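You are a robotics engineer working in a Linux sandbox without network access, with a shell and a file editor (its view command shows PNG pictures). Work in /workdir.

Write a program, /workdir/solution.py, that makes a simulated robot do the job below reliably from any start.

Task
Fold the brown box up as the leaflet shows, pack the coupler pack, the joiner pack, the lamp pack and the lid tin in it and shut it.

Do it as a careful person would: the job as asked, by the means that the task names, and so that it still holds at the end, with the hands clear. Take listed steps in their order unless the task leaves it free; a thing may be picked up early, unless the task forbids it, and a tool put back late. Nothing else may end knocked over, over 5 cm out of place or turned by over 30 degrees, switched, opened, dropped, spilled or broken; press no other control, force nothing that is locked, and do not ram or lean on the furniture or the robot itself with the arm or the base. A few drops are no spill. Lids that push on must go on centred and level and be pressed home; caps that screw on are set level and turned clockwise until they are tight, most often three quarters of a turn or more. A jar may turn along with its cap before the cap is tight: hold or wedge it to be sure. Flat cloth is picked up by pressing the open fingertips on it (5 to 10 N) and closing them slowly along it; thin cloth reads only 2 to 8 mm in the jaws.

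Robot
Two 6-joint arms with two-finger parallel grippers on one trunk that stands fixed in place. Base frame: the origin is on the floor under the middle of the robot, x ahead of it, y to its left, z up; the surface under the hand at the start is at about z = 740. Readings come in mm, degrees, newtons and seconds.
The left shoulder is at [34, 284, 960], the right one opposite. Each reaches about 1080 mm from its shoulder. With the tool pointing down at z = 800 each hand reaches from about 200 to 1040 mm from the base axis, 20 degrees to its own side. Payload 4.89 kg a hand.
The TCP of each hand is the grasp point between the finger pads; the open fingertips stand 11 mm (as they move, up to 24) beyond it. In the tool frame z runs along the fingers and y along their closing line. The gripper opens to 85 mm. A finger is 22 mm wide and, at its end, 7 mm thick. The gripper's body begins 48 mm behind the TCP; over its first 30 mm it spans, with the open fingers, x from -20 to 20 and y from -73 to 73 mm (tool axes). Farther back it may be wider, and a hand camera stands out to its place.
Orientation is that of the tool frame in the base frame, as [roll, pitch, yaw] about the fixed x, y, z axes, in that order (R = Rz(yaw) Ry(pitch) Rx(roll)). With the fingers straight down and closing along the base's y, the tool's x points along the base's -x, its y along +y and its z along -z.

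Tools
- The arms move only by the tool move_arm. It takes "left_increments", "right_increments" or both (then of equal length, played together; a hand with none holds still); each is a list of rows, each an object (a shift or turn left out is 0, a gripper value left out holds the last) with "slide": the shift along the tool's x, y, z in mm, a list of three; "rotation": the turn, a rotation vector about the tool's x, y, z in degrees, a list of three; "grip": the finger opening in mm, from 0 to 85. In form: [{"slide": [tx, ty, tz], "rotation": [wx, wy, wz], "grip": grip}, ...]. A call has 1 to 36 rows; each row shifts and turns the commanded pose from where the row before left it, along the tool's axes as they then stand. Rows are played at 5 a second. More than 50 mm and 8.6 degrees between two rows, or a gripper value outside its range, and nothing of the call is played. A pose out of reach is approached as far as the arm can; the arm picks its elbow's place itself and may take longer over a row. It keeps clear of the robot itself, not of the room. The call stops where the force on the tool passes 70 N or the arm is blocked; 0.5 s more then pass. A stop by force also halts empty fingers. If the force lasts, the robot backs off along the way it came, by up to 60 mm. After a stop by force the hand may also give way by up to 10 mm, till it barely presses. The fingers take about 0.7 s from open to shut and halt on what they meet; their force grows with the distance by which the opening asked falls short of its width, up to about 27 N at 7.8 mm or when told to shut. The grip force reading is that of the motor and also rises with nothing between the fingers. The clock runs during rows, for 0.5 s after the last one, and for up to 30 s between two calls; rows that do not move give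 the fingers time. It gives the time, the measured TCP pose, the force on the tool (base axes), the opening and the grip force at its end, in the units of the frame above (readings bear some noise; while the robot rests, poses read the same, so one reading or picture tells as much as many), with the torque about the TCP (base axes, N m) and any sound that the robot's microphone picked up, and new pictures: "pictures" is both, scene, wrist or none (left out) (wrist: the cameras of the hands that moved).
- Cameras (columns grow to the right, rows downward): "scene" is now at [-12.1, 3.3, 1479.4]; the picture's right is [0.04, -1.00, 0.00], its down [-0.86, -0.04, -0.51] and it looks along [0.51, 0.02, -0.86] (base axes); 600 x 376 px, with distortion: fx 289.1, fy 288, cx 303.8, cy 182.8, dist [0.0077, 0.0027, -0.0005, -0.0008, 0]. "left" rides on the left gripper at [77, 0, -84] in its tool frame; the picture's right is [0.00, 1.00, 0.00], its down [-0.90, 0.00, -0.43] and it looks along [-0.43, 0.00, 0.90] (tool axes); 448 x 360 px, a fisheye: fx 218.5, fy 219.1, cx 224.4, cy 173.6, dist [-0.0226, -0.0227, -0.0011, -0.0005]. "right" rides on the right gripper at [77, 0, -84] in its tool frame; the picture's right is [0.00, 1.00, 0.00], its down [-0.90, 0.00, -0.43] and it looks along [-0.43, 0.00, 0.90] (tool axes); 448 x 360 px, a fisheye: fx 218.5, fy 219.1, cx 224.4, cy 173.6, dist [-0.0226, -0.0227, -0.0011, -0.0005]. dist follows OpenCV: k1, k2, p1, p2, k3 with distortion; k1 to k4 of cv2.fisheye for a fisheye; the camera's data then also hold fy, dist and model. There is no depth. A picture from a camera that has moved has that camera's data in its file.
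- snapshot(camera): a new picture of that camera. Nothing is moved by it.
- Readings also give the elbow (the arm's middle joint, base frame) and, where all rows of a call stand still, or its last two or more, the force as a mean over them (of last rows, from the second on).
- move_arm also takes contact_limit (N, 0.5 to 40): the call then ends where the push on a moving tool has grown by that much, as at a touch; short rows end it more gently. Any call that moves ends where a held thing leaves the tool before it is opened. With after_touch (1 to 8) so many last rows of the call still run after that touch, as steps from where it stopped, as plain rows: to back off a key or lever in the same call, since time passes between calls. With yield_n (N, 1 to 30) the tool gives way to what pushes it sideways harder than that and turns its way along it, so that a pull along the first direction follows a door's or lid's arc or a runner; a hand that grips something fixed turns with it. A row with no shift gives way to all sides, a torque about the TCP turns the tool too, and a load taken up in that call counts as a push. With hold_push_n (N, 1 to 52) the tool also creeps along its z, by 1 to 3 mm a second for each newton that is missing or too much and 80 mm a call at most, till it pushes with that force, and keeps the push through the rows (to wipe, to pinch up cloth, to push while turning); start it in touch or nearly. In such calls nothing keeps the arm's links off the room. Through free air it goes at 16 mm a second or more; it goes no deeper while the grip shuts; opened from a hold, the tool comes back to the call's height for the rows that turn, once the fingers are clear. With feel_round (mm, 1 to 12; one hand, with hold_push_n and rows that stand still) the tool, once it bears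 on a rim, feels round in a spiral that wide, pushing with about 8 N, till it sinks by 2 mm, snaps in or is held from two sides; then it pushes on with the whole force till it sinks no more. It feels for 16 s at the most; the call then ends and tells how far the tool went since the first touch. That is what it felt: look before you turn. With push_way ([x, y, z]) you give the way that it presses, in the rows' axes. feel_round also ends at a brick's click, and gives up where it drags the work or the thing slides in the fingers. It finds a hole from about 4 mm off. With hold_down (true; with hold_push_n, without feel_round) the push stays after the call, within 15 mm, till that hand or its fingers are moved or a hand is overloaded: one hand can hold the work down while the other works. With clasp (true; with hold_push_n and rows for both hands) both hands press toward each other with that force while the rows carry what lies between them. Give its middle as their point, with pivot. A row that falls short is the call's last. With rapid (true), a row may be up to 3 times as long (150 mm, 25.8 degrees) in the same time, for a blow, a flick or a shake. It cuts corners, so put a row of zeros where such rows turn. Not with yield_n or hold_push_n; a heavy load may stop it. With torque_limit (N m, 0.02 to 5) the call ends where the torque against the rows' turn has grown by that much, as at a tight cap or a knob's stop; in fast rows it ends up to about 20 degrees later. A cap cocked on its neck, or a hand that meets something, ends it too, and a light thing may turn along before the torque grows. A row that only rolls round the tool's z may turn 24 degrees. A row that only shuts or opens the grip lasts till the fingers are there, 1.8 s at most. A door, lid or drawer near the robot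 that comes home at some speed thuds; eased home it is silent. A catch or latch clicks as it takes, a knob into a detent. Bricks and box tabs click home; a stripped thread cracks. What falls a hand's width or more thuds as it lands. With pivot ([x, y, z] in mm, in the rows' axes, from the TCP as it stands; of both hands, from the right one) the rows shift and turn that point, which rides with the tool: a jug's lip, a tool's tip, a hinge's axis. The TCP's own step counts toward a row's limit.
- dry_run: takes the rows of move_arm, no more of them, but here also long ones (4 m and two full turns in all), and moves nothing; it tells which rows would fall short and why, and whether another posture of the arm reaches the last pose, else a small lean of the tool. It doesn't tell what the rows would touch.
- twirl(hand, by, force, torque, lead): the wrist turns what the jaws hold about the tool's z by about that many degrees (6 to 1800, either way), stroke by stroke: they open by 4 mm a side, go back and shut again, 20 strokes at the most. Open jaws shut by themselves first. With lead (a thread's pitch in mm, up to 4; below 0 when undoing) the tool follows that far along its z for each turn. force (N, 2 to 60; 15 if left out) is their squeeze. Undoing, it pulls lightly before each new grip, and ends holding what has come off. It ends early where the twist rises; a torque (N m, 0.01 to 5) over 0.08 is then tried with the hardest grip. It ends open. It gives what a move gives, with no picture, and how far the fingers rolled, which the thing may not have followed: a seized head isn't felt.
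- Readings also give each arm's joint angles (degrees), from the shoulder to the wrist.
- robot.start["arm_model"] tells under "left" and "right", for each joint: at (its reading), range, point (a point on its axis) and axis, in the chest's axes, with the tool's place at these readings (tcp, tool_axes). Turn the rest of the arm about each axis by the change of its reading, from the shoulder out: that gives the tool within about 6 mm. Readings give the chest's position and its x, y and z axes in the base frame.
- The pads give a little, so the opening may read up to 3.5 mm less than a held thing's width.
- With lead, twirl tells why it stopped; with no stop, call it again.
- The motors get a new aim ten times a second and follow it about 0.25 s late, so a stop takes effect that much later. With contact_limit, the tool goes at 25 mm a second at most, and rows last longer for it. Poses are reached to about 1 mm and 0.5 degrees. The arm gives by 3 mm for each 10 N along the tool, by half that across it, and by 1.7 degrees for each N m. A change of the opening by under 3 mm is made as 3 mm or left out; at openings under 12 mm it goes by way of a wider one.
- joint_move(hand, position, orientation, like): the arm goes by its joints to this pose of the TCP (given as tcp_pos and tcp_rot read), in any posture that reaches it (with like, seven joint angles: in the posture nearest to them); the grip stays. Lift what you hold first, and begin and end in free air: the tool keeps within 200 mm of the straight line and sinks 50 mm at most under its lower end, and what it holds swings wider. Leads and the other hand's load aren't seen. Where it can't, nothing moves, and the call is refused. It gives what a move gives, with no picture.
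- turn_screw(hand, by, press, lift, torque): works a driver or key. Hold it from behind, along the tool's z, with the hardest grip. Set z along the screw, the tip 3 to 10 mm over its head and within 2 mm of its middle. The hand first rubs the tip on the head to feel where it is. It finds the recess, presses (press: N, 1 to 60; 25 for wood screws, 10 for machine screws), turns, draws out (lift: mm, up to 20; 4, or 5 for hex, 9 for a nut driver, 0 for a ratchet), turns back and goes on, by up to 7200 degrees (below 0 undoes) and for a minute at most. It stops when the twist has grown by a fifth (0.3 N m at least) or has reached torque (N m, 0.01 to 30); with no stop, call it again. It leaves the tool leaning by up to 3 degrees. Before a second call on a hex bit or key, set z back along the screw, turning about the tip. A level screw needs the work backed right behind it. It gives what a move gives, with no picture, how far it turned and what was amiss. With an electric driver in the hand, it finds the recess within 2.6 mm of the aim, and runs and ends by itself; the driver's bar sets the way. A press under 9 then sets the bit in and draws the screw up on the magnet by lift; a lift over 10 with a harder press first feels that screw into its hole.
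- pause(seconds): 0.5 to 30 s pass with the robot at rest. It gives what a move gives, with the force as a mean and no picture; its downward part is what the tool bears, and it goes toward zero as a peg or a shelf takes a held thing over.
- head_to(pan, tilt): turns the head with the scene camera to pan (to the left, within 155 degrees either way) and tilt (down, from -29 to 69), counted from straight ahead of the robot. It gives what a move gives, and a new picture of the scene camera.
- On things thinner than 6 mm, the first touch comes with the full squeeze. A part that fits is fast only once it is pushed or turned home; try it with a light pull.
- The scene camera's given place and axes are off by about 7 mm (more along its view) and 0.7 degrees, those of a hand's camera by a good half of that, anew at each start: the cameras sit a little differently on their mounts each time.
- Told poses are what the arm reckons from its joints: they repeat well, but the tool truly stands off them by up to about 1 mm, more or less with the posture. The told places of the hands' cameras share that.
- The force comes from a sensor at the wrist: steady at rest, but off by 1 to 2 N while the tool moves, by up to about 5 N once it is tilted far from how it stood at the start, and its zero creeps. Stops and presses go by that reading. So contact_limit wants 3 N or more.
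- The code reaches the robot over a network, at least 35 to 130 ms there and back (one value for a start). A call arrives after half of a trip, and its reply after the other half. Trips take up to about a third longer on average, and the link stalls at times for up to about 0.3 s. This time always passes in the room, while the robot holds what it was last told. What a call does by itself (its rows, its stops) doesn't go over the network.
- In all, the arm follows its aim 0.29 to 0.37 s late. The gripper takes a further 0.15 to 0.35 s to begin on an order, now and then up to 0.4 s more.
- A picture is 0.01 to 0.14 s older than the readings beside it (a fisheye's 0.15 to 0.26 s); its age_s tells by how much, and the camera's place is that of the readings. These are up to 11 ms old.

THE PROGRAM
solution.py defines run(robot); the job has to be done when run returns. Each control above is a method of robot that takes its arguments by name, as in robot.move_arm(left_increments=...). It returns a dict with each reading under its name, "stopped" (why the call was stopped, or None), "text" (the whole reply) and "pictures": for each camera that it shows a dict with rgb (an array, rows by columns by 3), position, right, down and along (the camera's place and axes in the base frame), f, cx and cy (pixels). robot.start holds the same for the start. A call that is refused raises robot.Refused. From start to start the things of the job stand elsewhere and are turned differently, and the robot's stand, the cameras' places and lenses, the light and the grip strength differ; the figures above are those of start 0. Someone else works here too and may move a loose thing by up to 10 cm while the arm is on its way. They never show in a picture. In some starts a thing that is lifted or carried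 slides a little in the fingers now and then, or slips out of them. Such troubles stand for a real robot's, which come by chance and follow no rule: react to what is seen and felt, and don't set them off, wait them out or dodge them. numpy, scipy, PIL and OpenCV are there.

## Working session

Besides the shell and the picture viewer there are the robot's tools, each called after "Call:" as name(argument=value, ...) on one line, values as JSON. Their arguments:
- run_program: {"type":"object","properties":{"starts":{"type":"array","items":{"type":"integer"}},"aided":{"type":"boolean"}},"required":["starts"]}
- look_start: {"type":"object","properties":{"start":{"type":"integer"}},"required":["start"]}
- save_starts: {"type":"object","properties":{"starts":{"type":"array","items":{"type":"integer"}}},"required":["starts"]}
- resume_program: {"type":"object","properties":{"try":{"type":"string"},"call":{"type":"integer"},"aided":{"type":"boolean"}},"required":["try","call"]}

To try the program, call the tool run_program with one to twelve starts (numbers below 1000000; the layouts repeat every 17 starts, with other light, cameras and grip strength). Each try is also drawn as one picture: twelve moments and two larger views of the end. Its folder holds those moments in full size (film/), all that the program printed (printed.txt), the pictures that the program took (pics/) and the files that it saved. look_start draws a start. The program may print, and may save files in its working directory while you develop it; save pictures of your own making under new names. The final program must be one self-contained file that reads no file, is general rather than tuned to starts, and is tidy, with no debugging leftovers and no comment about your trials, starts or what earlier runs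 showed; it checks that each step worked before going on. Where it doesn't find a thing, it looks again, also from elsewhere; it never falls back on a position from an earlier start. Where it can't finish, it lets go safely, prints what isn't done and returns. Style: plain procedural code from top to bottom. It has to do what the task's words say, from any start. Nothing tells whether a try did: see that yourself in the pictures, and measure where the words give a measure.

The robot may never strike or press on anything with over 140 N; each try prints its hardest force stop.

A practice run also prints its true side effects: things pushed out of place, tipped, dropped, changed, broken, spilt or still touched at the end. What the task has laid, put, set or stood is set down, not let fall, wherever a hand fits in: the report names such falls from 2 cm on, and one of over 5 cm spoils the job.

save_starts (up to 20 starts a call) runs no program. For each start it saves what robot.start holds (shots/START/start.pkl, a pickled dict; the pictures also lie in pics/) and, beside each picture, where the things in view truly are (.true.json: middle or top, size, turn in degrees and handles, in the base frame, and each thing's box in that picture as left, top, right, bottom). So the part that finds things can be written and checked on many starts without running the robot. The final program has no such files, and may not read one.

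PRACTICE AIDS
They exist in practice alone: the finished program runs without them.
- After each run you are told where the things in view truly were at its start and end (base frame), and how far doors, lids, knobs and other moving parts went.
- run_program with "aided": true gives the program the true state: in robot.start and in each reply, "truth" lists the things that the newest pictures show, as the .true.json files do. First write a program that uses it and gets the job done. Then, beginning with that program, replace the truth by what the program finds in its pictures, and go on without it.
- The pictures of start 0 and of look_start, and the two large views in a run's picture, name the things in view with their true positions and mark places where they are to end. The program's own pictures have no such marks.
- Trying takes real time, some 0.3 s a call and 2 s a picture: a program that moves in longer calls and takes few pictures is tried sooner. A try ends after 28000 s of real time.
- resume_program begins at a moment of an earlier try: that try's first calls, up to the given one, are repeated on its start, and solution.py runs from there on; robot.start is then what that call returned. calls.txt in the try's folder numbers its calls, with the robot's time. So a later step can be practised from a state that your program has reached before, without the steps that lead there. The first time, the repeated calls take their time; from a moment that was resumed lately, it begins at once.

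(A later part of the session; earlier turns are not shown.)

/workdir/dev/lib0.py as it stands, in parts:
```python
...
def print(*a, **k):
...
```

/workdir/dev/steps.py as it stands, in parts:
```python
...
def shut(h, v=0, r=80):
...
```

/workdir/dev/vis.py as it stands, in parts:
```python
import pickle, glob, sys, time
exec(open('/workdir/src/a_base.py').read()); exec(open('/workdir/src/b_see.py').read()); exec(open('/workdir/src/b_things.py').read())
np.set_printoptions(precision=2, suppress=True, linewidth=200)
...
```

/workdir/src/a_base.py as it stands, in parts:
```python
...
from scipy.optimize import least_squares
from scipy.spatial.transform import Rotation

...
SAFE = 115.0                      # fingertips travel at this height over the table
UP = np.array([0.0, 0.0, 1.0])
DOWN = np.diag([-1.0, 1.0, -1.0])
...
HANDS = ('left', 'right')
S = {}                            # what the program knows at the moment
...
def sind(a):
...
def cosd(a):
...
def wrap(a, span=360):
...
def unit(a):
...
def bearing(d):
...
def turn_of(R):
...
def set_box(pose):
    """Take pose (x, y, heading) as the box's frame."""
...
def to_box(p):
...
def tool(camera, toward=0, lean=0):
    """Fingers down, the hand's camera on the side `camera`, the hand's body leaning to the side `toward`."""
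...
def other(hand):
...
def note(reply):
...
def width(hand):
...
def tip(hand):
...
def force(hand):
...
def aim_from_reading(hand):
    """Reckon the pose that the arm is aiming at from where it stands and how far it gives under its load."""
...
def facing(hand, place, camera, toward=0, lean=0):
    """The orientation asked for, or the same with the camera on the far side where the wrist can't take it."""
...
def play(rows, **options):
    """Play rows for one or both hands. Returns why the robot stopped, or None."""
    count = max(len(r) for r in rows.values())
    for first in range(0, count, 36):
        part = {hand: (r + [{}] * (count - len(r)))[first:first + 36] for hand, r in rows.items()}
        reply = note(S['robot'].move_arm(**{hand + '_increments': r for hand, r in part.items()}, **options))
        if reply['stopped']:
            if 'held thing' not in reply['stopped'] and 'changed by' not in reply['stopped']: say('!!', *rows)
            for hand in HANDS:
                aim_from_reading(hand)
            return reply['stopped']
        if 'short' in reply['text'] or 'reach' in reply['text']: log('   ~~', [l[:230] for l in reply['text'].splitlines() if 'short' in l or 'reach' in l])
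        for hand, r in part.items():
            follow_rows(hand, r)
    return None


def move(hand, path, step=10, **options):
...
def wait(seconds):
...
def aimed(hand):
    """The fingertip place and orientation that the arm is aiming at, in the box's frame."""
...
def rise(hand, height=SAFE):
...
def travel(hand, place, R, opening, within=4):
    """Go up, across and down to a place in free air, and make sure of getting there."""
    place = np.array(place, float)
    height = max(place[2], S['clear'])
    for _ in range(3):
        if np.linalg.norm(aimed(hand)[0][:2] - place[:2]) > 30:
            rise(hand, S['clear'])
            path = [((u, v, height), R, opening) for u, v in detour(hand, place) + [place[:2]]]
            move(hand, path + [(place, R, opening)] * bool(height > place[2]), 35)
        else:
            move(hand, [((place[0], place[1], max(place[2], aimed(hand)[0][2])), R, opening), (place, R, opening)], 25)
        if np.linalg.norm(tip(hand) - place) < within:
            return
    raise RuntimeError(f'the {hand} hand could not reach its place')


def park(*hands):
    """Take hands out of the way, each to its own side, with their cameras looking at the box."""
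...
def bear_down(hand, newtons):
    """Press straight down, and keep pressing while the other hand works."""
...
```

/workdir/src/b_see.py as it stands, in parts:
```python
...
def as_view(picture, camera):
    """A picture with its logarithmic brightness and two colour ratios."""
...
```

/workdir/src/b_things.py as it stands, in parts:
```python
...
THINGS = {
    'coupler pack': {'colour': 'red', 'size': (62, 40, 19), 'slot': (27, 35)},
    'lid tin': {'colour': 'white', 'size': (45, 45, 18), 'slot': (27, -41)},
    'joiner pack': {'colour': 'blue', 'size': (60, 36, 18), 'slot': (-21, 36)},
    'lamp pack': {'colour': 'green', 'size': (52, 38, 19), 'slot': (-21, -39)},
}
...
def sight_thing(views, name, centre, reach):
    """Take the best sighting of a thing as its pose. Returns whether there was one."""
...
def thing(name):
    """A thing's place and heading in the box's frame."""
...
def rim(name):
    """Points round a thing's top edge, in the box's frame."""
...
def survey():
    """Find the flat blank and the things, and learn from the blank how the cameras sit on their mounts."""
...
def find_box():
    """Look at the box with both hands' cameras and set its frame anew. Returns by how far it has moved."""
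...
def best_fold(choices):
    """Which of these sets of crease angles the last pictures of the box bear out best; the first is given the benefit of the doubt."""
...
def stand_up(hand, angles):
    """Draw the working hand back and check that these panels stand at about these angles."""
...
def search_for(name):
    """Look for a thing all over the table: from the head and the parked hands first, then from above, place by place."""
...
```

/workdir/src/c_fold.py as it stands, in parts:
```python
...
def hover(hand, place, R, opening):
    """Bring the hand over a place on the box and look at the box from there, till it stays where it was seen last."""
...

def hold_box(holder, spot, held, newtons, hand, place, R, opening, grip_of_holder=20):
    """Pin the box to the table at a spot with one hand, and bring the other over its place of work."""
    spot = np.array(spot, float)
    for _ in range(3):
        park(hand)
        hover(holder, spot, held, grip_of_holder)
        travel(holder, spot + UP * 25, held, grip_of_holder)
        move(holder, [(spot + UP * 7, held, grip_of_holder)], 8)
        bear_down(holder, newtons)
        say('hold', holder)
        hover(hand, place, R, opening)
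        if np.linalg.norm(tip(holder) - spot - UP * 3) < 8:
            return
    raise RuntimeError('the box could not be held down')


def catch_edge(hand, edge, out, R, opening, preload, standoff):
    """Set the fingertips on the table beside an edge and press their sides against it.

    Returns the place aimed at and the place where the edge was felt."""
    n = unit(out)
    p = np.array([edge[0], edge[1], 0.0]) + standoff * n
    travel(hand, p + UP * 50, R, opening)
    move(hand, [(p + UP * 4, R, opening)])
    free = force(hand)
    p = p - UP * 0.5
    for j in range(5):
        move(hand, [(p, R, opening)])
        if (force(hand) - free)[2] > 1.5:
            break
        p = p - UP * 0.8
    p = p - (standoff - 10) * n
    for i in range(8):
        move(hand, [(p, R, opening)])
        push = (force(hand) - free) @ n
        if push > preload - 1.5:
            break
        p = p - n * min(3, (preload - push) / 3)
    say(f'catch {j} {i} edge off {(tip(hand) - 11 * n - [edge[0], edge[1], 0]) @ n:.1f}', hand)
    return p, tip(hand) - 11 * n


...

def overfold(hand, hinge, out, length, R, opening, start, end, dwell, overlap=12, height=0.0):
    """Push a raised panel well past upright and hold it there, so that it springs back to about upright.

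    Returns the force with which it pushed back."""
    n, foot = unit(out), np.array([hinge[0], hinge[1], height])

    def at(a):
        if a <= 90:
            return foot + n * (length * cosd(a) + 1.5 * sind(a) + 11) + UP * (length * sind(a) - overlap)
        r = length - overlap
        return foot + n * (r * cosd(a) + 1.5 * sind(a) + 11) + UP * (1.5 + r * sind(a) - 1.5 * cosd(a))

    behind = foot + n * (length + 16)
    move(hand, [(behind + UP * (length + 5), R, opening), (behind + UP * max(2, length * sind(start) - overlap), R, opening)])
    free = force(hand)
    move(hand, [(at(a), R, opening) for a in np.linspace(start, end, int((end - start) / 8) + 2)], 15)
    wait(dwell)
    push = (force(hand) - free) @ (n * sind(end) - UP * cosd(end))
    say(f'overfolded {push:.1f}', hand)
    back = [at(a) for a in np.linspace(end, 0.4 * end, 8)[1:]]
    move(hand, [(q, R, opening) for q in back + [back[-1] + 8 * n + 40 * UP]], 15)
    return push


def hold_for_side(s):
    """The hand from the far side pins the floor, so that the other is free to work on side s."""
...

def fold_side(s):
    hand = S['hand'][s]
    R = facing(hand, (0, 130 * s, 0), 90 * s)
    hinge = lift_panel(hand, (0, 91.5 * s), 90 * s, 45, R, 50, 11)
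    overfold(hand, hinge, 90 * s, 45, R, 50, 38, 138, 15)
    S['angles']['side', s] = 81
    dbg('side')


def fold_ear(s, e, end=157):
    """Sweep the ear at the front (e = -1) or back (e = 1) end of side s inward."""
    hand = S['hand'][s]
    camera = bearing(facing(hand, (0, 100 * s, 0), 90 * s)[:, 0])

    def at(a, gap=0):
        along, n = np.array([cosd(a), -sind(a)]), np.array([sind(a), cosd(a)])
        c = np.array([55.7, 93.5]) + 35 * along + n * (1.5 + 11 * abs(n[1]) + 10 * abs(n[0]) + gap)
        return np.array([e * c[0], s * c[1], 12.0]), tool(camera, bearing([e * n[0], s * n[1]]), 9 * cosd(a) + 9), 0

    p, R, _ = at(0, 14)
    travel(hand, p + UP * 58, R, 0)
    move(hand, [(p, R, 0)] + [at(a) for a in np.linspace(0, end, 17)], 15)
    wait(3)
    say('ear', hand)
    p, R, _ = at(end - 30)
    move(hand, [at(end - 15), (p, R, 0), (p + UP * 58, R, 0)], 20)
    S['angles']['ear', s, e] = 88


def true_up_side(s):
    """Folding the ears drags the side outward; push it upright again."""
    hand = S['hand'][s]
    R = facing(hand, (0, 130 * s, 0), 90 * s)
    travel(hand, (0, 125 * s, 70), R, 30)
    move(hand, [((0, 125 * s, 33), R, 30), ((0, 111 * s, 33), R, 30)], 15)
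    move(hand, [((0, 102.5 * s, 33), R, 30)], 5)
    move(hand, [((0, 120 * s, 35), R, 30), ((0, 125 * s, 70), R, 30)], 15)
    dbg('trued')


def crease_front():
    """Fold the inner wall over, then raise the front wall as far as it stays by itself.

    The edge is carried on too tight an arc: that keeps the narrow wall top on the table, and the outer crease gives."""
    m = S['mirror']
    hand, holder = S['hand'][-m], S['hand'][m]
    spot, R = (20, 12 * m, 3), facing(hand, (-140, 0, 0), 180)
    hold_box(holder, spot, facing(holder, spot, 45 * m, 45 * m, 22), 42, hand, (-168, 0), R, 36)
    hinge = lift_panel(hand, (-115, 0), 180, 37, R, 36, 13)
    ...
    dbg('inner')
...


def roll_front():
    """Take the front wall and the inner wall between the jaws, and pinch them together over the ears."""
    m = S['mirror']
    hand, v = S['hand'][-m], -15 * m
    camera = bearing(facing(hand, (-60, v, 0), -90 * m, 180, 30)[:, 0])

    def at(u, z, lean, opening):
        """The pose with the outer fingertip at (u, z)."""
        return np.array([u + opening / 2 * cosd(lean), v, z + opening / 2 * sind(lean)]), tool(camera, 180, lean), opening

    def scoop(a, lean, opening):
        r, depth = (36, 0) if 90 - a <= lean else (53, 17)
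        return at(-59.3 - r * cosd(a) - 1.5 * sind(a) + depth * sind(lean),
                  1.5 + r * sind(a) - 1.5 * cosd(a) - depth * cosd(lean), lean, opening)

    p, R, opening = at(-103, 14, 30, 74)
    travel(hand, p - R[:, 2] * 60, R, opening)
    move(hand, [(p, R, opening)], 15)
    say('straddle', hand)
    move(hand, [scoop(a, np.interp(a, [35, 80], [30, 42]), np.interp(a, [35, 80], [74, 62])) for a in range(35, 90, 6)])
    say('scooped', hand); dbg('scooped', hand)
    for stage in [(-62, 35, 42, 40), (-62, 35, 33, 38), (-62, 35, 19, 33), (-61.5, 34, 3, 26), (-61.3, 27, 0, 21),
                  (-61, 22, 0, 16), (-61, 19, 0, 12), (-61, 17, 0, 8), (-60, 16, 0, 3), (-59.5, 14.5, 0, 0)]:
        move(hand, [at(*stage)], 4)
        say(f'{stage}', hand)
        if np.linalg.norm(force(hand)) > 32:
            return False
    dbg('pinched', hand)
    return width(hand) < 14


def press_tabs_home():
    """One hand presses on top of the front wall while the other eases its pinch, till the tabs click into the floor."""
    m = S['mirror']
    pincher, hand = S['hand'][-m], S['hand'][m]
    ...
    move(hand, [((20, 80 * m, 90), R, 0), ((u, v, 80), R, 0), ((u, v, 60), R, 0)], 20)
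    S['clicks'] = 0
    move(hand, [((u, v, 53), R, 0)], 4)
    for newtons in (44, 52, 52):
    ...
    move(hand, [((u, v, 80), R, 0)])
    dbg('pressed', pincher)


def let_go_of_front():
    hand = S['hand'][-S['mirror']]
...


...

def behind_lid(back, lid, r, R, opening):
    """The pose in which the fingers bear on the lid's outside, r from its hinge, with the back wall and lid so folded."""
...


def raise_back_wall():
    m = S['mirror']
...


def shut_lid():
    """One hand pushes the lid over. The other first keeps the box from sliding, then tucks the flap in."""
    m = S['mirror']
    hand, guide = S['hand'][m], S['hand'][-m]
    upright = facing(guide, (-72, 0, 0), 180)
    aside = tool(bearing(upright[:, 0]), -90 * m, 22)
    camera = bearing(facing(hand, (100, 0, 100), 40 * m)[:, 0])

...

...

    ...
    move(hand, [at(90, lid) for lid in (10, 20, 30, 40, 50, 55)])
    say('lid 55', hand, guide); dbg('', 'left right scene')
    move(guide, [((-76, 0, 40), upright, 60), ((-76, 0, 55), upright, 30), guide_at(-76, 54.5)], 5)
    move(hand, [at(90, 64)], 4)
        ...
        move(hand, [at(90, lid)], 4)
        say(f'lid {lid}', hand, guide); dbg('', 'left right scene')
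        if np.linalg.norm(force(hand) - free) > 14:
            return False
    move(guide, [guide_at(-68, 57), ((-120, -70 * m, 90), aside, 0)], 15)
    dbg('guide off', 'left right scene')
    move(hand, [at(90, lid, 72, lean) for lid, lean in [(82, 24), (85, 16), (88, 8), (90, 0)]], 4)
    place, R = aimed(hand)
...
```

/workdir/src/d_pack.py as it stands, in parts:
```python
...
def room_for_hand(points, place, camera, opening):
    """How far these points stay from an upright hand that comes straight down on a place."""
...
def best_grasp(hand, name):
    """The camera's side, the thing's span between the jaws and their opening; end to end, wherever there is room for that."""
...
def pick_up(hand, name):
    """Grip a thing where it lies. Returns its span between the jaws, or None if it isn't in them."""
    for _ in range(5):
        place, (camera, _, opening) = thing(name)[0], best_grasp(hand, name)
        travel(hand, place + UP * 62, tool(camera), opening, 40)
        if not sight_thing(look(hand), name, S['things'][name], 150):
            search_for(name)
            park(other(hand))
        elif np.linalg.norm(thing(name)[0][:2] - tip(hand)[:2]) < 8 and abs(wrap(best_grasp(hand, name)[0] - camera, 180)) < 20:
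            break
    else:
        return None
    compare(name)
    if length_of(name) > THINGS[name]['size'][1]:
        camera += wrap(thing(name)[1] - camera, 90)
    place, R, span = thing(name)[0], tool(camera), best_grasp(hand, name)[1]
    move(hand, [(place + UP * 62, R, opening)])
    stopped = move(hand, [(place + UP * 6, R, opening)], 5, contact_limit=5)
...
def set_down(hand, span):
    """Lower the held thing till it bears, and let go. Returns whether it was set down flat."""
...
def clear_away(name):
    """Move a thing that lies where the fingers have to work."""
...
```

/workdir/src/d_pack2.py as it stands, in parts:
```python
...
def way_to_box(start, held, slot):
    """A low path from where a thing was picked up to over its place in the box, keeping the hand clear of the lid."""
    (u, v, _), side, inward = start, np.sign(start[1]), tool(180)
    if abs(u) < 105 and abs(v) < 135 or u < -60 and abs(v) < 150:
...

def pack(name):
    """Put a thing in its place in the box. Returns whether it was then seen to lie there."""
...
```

```bash
cd /workdir && python3 - <<'E'
s=open('src/d_pack.py').read()
a=s.index("    for _ in range(5):\n        place, (camera, _, opening)"); b=s.index("    move(hand, [(place + UP * 62, R, opening)])")
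s=s[:a]+'''    for _ in range(5):
        (place, heading), (camera, span, opening) = thing(name), best_grasp(hand, name)
        travel(hand, place + UP * 62, tool(camera), opening, 40)
        if not sight_thing(look(hand), name, S['things'][name], 150):
            search_for(name)
            park(other(hand))
        elif np.linalg.norm(thing(name)[0][:2] - tip(hand)[:2]) < 8 and abs(wrap(thing(name)[1] - heading, 180)) < 12:
            break
    else:
        return None
    compare(name)
    place, R = thing(name)[0], tool(camera + wrap(thing(name)[1] - heading, 180))
'''+s[b:]
s+=open('src/d_pack2.py').read()
a=s.index("    (u, v, _), side, inward = start"); b=s.index("def pack(name)")
s=s[:a]+'''    (u, v, _), low = start, [start[:2]]
    if u > 60:
        wide = np.sign(v) * max(abs(v), 212)
        low += [(u, wide), (20, wide)]
    gate = np.clip(low[-1], [-115, -150], [60, 150])
    return [((*p, LOW), held) for p in low + [gate]] + [((*gate, OVER_WALL), held), ((*slot, OVER_WALL), tool(180))]


'''+s[b:]
open('src/d_pack.py','w').write(s)

s=open('src/a_base.py').read()
s=s.replace("from scipy.spatial.transform import Rotation","from scipy.spatial import KDTree\nfrom scipy.spatial.transform import Rotation")
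s=s.replace("UP = np.array([0.0, 0.0, 1.0])","LOW = 37.0                        # ... at this one with a thing between them\nOVER_WALL = 64.0                  # ... and at this one to take it into the box\nUP = np.array([0.0, 0.0, 1.0])",1)
s=s.replace("        if np.linalg.norm(aimed(hand)[0][:2] - place[:2]) > 30:\n","        at, turned = aimed(hand)\n        if np.linalg.norm(at[:2] - place[:2]) > 30 or np.linalg.norm(turn_of(turned.T @ R)) > 40:\n")
s=s.replace("max(place[2], aimed(hand)[0][2])), R, opening)","max(place[2], at[2])), R, opening)")
s=s.replace("            if 'held thing' not in reply['stopped'] and 'changed by' not in reply['stopped']: say('!!', *rows)\n","            log_stop(rows)\n")
a=s.index("        if 'short' in reply['text']"); b=s.index("        for hand, r in part.items():\n            follow")
s=s[:a]+"        log_short(reply)\n"+s[b:]
open('src/a_base.py','w').write(s)

s=open('src/c_fold.py').read()
a=s.index("def hold_box("); b=s.index("def overfold(")
s=s[:a]+'''def hold_box(holder, spot, held, newtons, hand, place, R, opening):
    """Pin the box to the table at a spot with one hand, and bring the other over its place of work.

    A thing that lies there is put aside first."""
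    spot = np.array(spot, float)
    for _ in range(6):
        park(hand)
        hover(holder, spot, held, 20)
        travel(holder, spot + UP * 25, held, 20)
        move(holder, [(spot + UP * 7, held, 20)], 8)
        bear_down(holder, newtons)
        say('hold', holder)
        hover(hand, place, R, opening)
        room = {name: room_for_hand(rim(name), (*place, 0), bearing(R[:, 0]), opening) for name in THINGS}
        nearest = min(room, key=room.get)
        if room[nearest] < S['margin']:
            S['margin'] = 6
            clear_away(nearest)
        elif np.linalg.norm(tip(holder) - spot - UP * 3) < 8:
            return
    raise RuntimeError('the box could not be held down with room to work on it')


def catch_edge(hand, edge, out, R, opening, preload, standoff):
    """Set the fingertips on the table beside an edge and press their sides against it.

    Returns the place aimed at and the place where the edge was felt, or None if no edge was felt."""
    n = unit(out)
    p = np.array([edge[0], edge[1], 0.0]) + standoff * n
    travel(hand, p + UP * 50, R, opening)
    if move(hand, [(p + UP * 30, R, opening), (p + UP * 6, R, opening)], 5, contact_limit=6):
        say('blocked', hand)
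        S['margin'] = 25
        return None
    move(hand, [(p + UP * 4, R, opening)])
    free = force(hand)
    p = p - UP * 0.5
    for _ in range(5):
        move(hand, [(p, R, opening)])
        if (force(hand) - free)[2] > 1.5:
            break
        p = p - UP * 0.8
    p = p - (standoff - 10) * n
    for _ in range(7):
        move(hand, [(p, R, opening)])
        push = (force(hand) - free) @ n
        if push > preload - 1.5:
            say(f'catch, edge off {(tip(hand) - 11 * n - [edge[0], edge[1], 0]) @ n:.1f}', hand)
            return p, tip(hand) - 11 * n
        p = p - n * min(3, (preload - push) / 3)
    say('no edge', hand)
    move(hand, [(p + 20 * n + UP * 3, R, opening)])
    return None


def lift_panel(hand, hinge, out, length, R, opening, preload, end=80, standoff=16):
    """Break a flat panel's crease by carrying its edge up on the sides of the fingers.

    Returns where the hinge was felt to be, or None if the edge wasn't caught."""
    n = unit(out)
    caught = catch_edge(hand, np.array([hinge[0], hinge[1], 0.0]) + n * length, out, R, opening, preload, standoff)
    if not caught:
        rise(hand)
        return None
    p, edge = caught
    arc = [p - n * length * (1 - cosd(a)) + UP * length * sind(a) for a in np.linspace(0, end, int(end / 6) + 1)[1:]]
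    move(hand, [(q, R, opening) for q in arc], 20)
    say('lifted', hand)
    move(hand, [(arc[-1] + 8 * n + 8 * UP, R, opening), (p + 10 * n + UP * (length + 5), R, opening)], 15)
    return edge - n * length


'''+s[b:]
s=s.replace('''so that it springs back to about upright.

    Returns the force with which it pushed back."""''','''so that it springs back to about upright."""''')
s=s.replace("""    free = force(hand)
    move(hand, [(at(a), R, opening) for a in np.linspace(start""","""    move(hand, [(at(a), R, opening) for a in np.linspace(start""")
s=s.replace("""    push = (force(hand) - free) @ (n * sind(end) - UP * cosd(end))
    say(f'overfolded {push:.1f}', hand)
""","""    say('overfolded', hand)
""").replace("""15)
    return push

""","""15)


def fold_up(hand, panel, angle, hinge, out, length, R, opening, preload, end, dwell, overlap):
    \"\"\"Fold a panel up from the table. Returns whether it stands.\"\"\"
    if not S['angles'].get(panel):
        hinge = lift_panel(hand, hinge, out, length, R, opening, preload)
    if hinge is not None:
        overfold(hand, hinge, out, length, R, opening, 38, end, dwell, overlap)
    return stand_up(hand, {panel: angle})

""")
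a=s.index("def fold_side(s):"); b=s.index("def fold_ear(")
s=s[:a]+'''def fold_side(s):
    hold_for_side(s)
    hand = S['hand'][s]
    R = facing(hand, (0, 130 * s, 0), 90 * s)
    return fold_up(hand, ('side', s), 81, (0, 91.5 * s), 90 * s, 45, R, 50, 11, 138, 15, 12)


'''+s[b:]
s=s.replace("def fold_ear(s, e, end=157):","def sweep_ear(s, e, end=157):").replace("    S['angles']['ear', s, e] = 88\n","")
s=s.replace("""    dbg('trued')
""","""

def fold_ears(s):
    hold_for_side(s)
    sweep_ear(s, -1)
    sweep_ear(s, 1)
    true_up_side(s)
    return stand_up(S['hand'][s], {('side', s): 81, ('ear', s, -1): 88, ('ear', s, 1): 88})


def hold_for_front(place, opening):
    m = S['mirror']
    hand, holder, spot = S['hand'][-m], S['hand'][m], (20, 12 * m, 3)
    R = facing(hand, (-140, 0, 0), 180)
    hold_box(holder, spot, facing(holder, spot, 45 * m, 45 * m, 22), 42, hand, place, R, opening)
    return hand, R
""")
a=s.index("    m = S['mirror']\n    hand, holder = S['hand'][-m], S['hand'][m]\n    spot, R = (20, 12"); b=s.index("def roll_front")
s=s[:a]+'''    hand, R = hold_for_front((-168, 0), 36)
    if not S['angles'].get('inner'):
        hinge = lift_panel(hand, (-115, 0), 180, 37, R, 36, 13)
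        if hinge is None:
            return False
        overfold(hand, (hinge[0] + 5, 0), 180, 41, R, 36, 25, 165, 5, height=4)
        dbg('inner')
    lift_panel(hand, (-59.3, 0), 180, 51, R, 36, 9)
    S['angles'].update({'front': 38, 'top': 8, 'inner': 82})
    park(hand)
    find_box()
    return best_fold([{'front': 38, 'top': 8, 'inner': 82}, {'front': 0, 'top': 8, 'inner': 82},
                      {'front': 0, 'top': 0, 'inner': 0}])['front'] > 0


'''+s[b:]
s=s.replace("def roll_front():","def pinch_front():")
s=s.replace("    say('scooped', hand); dbg('scooped', hand)\n","    say('scooped', hand)\n").replace("    dbg('pinched', hand)\n","").replace("    dbg('pressed', pincher)\n","")
a=s.index("def let_go_of_front():"); b=s.index("def behind_lid(")
s=s[:a]+'''def roll_front():
    """Bring the front wall upright and lock the inner wall down over the ears. Returns whether the tabs clicked home."""
    hand, _ = hold_for_front((-125, 0), 36)
    S['clicks'] = 0
    if pinch_front():
        press_tabs_home()
    place, R = tip(hand), aimed(hand)[1]
    move(hand, [(place, R, 28)])
    move(hand, [((place[0], place[1], 70), R, 28)])
    locked = {'front': 89.5, 'top': 80, 'inner': 99, ('side', 1): 89, ('side', -1): 89}
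    S['angles'].update(locked)
    park(*HANDS)
    find_box()
    sprung = [{'front': front, 'top': top, 'inner': 90} for front in (40, 55, 70) for top in (10, 45)]
    return best_fold([locked] + sprung) == locked and S['clicks'] >= 2


def fold_flap():
    """The flap is left a little short of upright: its springback against the inner wall is what keeps the lid shut."""
    m = S['mirror']
    hand, holder = S['hand'][m], S['hand'][-m]
    spot, R = (120, 0, 3), facing(hand, (240, 0, 0), 180)
    hold_box(holder, spot, facing(holder, spot, 180, 180, 25), 40, hand, (264, 0), R, 36)
    return fold_up(hand, 'flap', 80, (212.4, 0), 0, 36.2, R, 36, 14, 140, 10, 9)


def fold_wing(s):
    hand, holder = S['hand'][s], S['hand'][-s]
    spot, R = (160, -35 * s, 3), facing(hand, (172, 120 * s, 0), 90 * s)
    hold_box(holder, spot, facing(holder, spot, -90 * s, -90 * s, 15), 32, hand, (172, 139 * s), R, 14)
    return fold_up(hand, ('wing', s), 94, (172, 87.5 * s), 90 * s, 35.7, R, 14, 11, 168, 3, 9)


'''+s[b:]
s=s.replace("    S['clicks'] = 0\n    move(hand, [((u, v, 53)","    move(hand, [((u, v, 53)")
a=s.index("def raise_back_wall():"); b=s.index("def shut_lid():")
s=s[:a]+'''def see_lid():
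    """Draw both hands back and see how the back wall and the lid stand."""
    park(*HANDS)
    for _ in range(2):
        find_box()
        best = best_fold([SHUT] + [{'back': back, 'lid': lid} for back, lid in LID_POSES])
    return best


def raise_back_wall():
    """Carry the lid up till the back wall has been upright; it springs back halfway, which leaves the box open to pack."""
    m = S['mirror']
    hand, holder = S['hand'][m], S['hand'][-m]
    spot, R = (0, -10 * m, 3), facing(hand, (200, 0, 0), 180)
    hold_box(holder, spot, facing(holder, spot, 180, 180, 18), 35, hand, (240, 0), R, 36)
    if S['angles'].get('back', 0) < 10 and lift_panel(hand, (59.3, 0), 0, 154.6, R, 36, 7, end=62, standoff=26) is None:
        return False
    S['clear'] = 165
    dbg('back lifted')
    p, R, _ = behind_lid(15, 0, 92, tool(bearing(R[:, 0]), 0, 25), 36)
    move(hand, [((235, 0, 140), R, 36), ((235, 0, p[2] + 25), R, 36), (p + [15, 0, 0], R, 36)], 25)
    move(hand, [behind_lid(b, 0, 92, R, 36) for b in range(15, 91, 5)], 20)
    wait(8)
    say('back up', hand)
    move(hand, [behind_lid(b, 0, 92, R, 36) for b in range(85, 29, -5)], 20)
    S['angles'].update({'back': 42, 'lid': 5})
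    return see_lid()['back'] >= 30


'''+s[b:]
s=s.replace("def behind_lid(","""SHUT = {'back': 88, 'lid': 92}
LID_POSES = [(back, 4) for back in range(0, 67, 6)] + [(50, 30), (52, 55), (70, 55), (85, 55), (87, 70), (88, 80)]


def behind_lid(""")
s=s.replace("    say('lid 55', hand, guide); dbg('', 'left right scene')\n","    say('lid 55', hand, guide)\n").replace("        say(f'lid {lid}', hand, guide); dbg('', 'left right scene')\n","        say(f'lid {lid}', hand, guide)\n").replace("    dbg('guide off', 'left right scene')\n","    dbg('guide off', guide)\n")
s=s.replace("def shut_lid():","def push_lid_over():")
s+='''

def shut_lid():
    pushed = push_lid_over()
    S['angles'].update(SHUT if pushed else {'back': 52, 'lid': 55})
    return see_lid() == SHUT and pushed
'''
open('src/c_fold.py','w').write(s)
E
rm src/d_pack2.py src/b_truth.py
cat > src/e_job.py <<'E'


# ---------------------------------------------------------------- the job

def choose_hands():
    """Each hand works on the side of the box nearer to it; the mirror says on which side the one that faces the front isn't."""
    left_side = 1 if cosd(S['box'][2]) > 0 else -1
    S['hand'] = {left_side: 'left', -left_side: 'right'}
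    S['mirror'] = left_side if sind(S['box'][2] - 6) > 0 else -left_side
    return True


def steps():
    return [
        ('find the box and the things', lambda: survey() or choose_hands()),
        ('fold the first side up', lambda: fold_side(-S['mirror'])),
        ('fold the second side up', lambda: fold_side(S['mirror'])),
        ('fold the first two ears in', lambda: fold_ears(S['mirror'])),
        ('fold the other two ears in', lambda: fold_ears(-S['mirror'])),
        ('fold the front wall up', crease_front),
        ('roll the inner wall over and click its tabs home', roll_front),
        ('fold the flap up', fold_flap),
        ('fold the first wing up', lambda: fold_wing(S['mirror'])),
        ('fold the second wing up', lambda: fold_wing(-S['mirror'])),
        ('raise the back wall', raise_back_wall),
        ('pack the things', pack_all),
        ('shut the lid', shut_lid),
    ]


def let_go():
    """Set down what is held and take both hands away."""
    for hand in HANDS:
        if S['carried'] and 10 < S['opening'][hand] < width(hand) - 3:
            set_down(hand, width(hand))
        rise(hand, S['clear'])


def run(robot):
    S.update(robot=robot, clicks=0, aim={}, clear=SAFE, margin=6, angles={}, things={}, packed=set(), carried=None)
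    set_box((450, 0, 0))
    note(robot.start)
    S['opening'] = {hand: min(85.0, width(hand)) for hand in HANDS}
    for hand in HANDS:
        aim_from_reading(hand)
    todo = steps()
    todo = dev_start(todo)
    failures = 0
    while todo and failures < 3:
        say(f'=== {todo[0][0]}')
        try:
            done = todo[0][1]()
        except (RuntimeError, robot.Refused) as trouble:
            print(f'Trouble while trying to {todo[0][0]}: {trouble}')
            log('TROUBLE', trouble)
            done = False
        if done:
            todo, failures = todo[1:], 0
        else:
            failures += 1
            dbg('FAILED', 'left right scene')
            let_go()
    if todo:
        print('Not done:', '; '.join(what for what, _ in todo))
        log('NOT DONE', todo[0][0])
    else:
        print('The box is folded, packed and shut.')
    dbg('end', 'left right scene')
E
cat > src/z_dev.py <<'E'


# ---------------------------------------------------------------- DEV
import pickle
np.set_printoptions(precision=1, suppress=True, linewidth=200)
def log(*a):
    with open('log.txt', 'a') as f: print(*a, file=f)
def say(msg, *hs):
    r = S['reply']
    log(f"[{r['time_s']:.0f}] {msg}", *[f"| {h[0]} {tip(h)} F{force(h)} w{width(h):.0f}" for h in hs], ('STOP ' + r['stopped'][:110]) if r.get('stopped') and hs else '')
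def log_stop(rows):
    if 'changed by' not in S['reply']['stopped']: say('!!', *rows)
def log_short(reply):
    ls = [l[:200] for l in reply['text'].splitlines() if 'short' in l or 'reach' in l]
    if ls: log('   ~~', ls)
SHORT = lambda n: ''.join(w[0] for w in n[10:].split()).upper() if n[10:] not in ('lid', 'lid flap') else n[10:].split()[-1]
def snap(cams):
    T = {}; pics = {}
    for c in cams:
        r = S['robot'].snapshot(camera=c); pics[c] = r['pictures'][c]
        for t in r.get('truth', []): T[t['name']] = t
    S['T'] = T
    return T, pics
def look(*cameras):
    wait(0.5)
    old = S.get('T', {}); T, pics = snap(cameras)
    if cameras == ('scene',): S['T'] = {**old, **T}
    S['n'] = S.get('n', 0) + 1
    pickle.dump({'pics': pics, 'T': T, 'box': S['box'], 'angles': dict(S['angles']), 'mount': dict(S.get('mount', {})), 'things': dict(S['things']), 't': S['reply']['time_s']}, open(f"d{S['n']:03d}.pkl", 'wb'))
    return [as_view(pics[c], c) for c in cameras]
def creases(T):
    return ' '.join(f"{SHORT(n)}={t['now']:.0f}" for n, t in sorted(T.items()) if 'now' in t and 'box' in n and abs(t['now']) > 1.5)
def box_error(T):
    b = T.get('brown box')
    return np.append(-to_box(b['centre'])[:2], wrap(S['box'][2] - b['yaw'] - 90, 180)) if b and 'centre' in b else None
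def compare(name, share=None, old=None):
    T = S.get('T', {})
    if name == 'box':
        e = box_error(T); c = creases(T)
        log(f"    find d{S['n']} {share:.2f} moved {S['box'] - old} err {e}", 'BAD' if e is not None and np.abs(e * [1, 1, 2]).max() > 2.6 else '', c if c != S.get('c') and 'folds' in S.get('last', 'folds') else ''); S['c'] = c
    elif name in S['things']:
        t = T.get(name); p, h = thing(name)
        log(f"    {name} d{S['n']} {p[:2]} {wrap(h, 180):.0f}", *((f"err {p[:2] - to_box(t['centre'])[:2]} {wrap(S['things'][name][2] - t['yaw'], 180) * (name != 'lid tin'):.0f} z{t['centre'][2] - 740:.0f}",) if t and 'centre' in t else ()))
def dbg(msg, cams='scene'):
    if 'truth' not in S['robot'].start and msg not in ('end', 'FAILED'): return
    T, _ = snap(cams.split())
    log('    ', msg, creases(T), box_error(T))
def dev_start(todo):
    return todo
E
cat > dev/b.sh <<'E'
#!/bin/bash
/workdir/dev/build.sh a_base.py b_see.py b_things.py c_fold.py d_pack.py e_job.py z_dev.py "$@"
E
chmod +x dev/b.sh; dev/b.sh; python3 -m pyflakes solution.py; wc solution.py; sed -n '/^def pinch_front/,/^def roll_front/p' src/c_fold.py
```

```text
 1394  8466 61203 solution.py
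def pinch_front():
    """Take the front wall and the inner wall between the jaws, and pinch them together over the ears."""
    m = S['mirror']
    hand, v = S['hand'][-m], -15 * m
    camera = bearing(facing(hand, (-60, v, 0), -90 * m, 180, 30)[:, 0])

    def at(u, z, lean, opening):
        """The pose with the outer fingertip at (u, z)."""
        return np.array([u + opening / 2 * cosd(lean), v, z + opening / 2 * sind(lean)]), tool(camera, 180, lean), opening

    def scoop(a, lean, opening):
        r, depth = (36, 0) if 90 - a <= lean else (53, 17)
        return at(-59.3 - r * cosd(a) - 1.5 * sind(a) + depth * sind(lean),
                  1.5 + r * sind(a) - 1.5 * cosd(a) - depth * cosd(lean), lean, opening)

    p, R, opening = at(-103, 14, 30, 74)
    travel(hand, p - R[:, 2] * 60, R, opening)
    move(hand, [(p, R, opening)], 15)
    say('straddle', hand)
    move(hand, [scoop(a, np.interp(a, [35, 80], [30, 42]), np.interp(a, [35, 80], [74, 62])) for a in range(35, 90, 6)])
    say('scooped', hand)
    for stage in [(-62, 35, 42, 40), (-62, 35, 33, 38), (-62, 35, 19, 33), (-61.5, 34, 3, 26), (-61.3, 27, 0, 21),
                  (-61, 22, 0, 16), (-61, 19, 0, 12), (-61, 17, 0, 8), (-60, 16, 0, 3), (-59.5, 14.5, 0, 0)]:
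        move(hand, [at(*stage)], 4)
        say(f'{stage}', hand)
        if np.linalg.norm(force(hand)) > 32:
            return False
    return width(hand) < 14


def press_tabs_home():
    """One hand presses on top of the front wall while the other eases its pinch, till the tabs click into the floor."""
    m = S['mirror']
    pincher, hand = S['hand'][-m], S['hand'][m]
    place, held = aimed(hand)
    move(hand, [((place[0], place[1], 90), held, 20)], 20)
    u, v = tip(pincher)[0] - 0.5, 65 * m
    R = facing(hand, (u, v, 50), 90 * m, 90 * m, 25)
    move(hand, [((20, 80 * m, 90), R, 0), ((u, v, 80), R, 0), ((u, v, 60), R, 0)], 20)
    move(hand, [((u, v, 53), R, 0)], 4)
    for newtons in (44, 52, 52):
        bear_down(hand, newtons)
        say(f'press clicks {S["clicks"]}', hand, pincher)
        for opening in (6, 9, 12, 0):
            if S['clicks'] < 2:
                grip(pincher, opening)
                say(f'grip {opening} clicks {S["clicks"]}', hand, pincher)
        if S['clicks'] >= 2:
            break
    move(hand, [((u, v, 80), R, 0)])
def roll_front():
python3.13: No module named pyflakes
```

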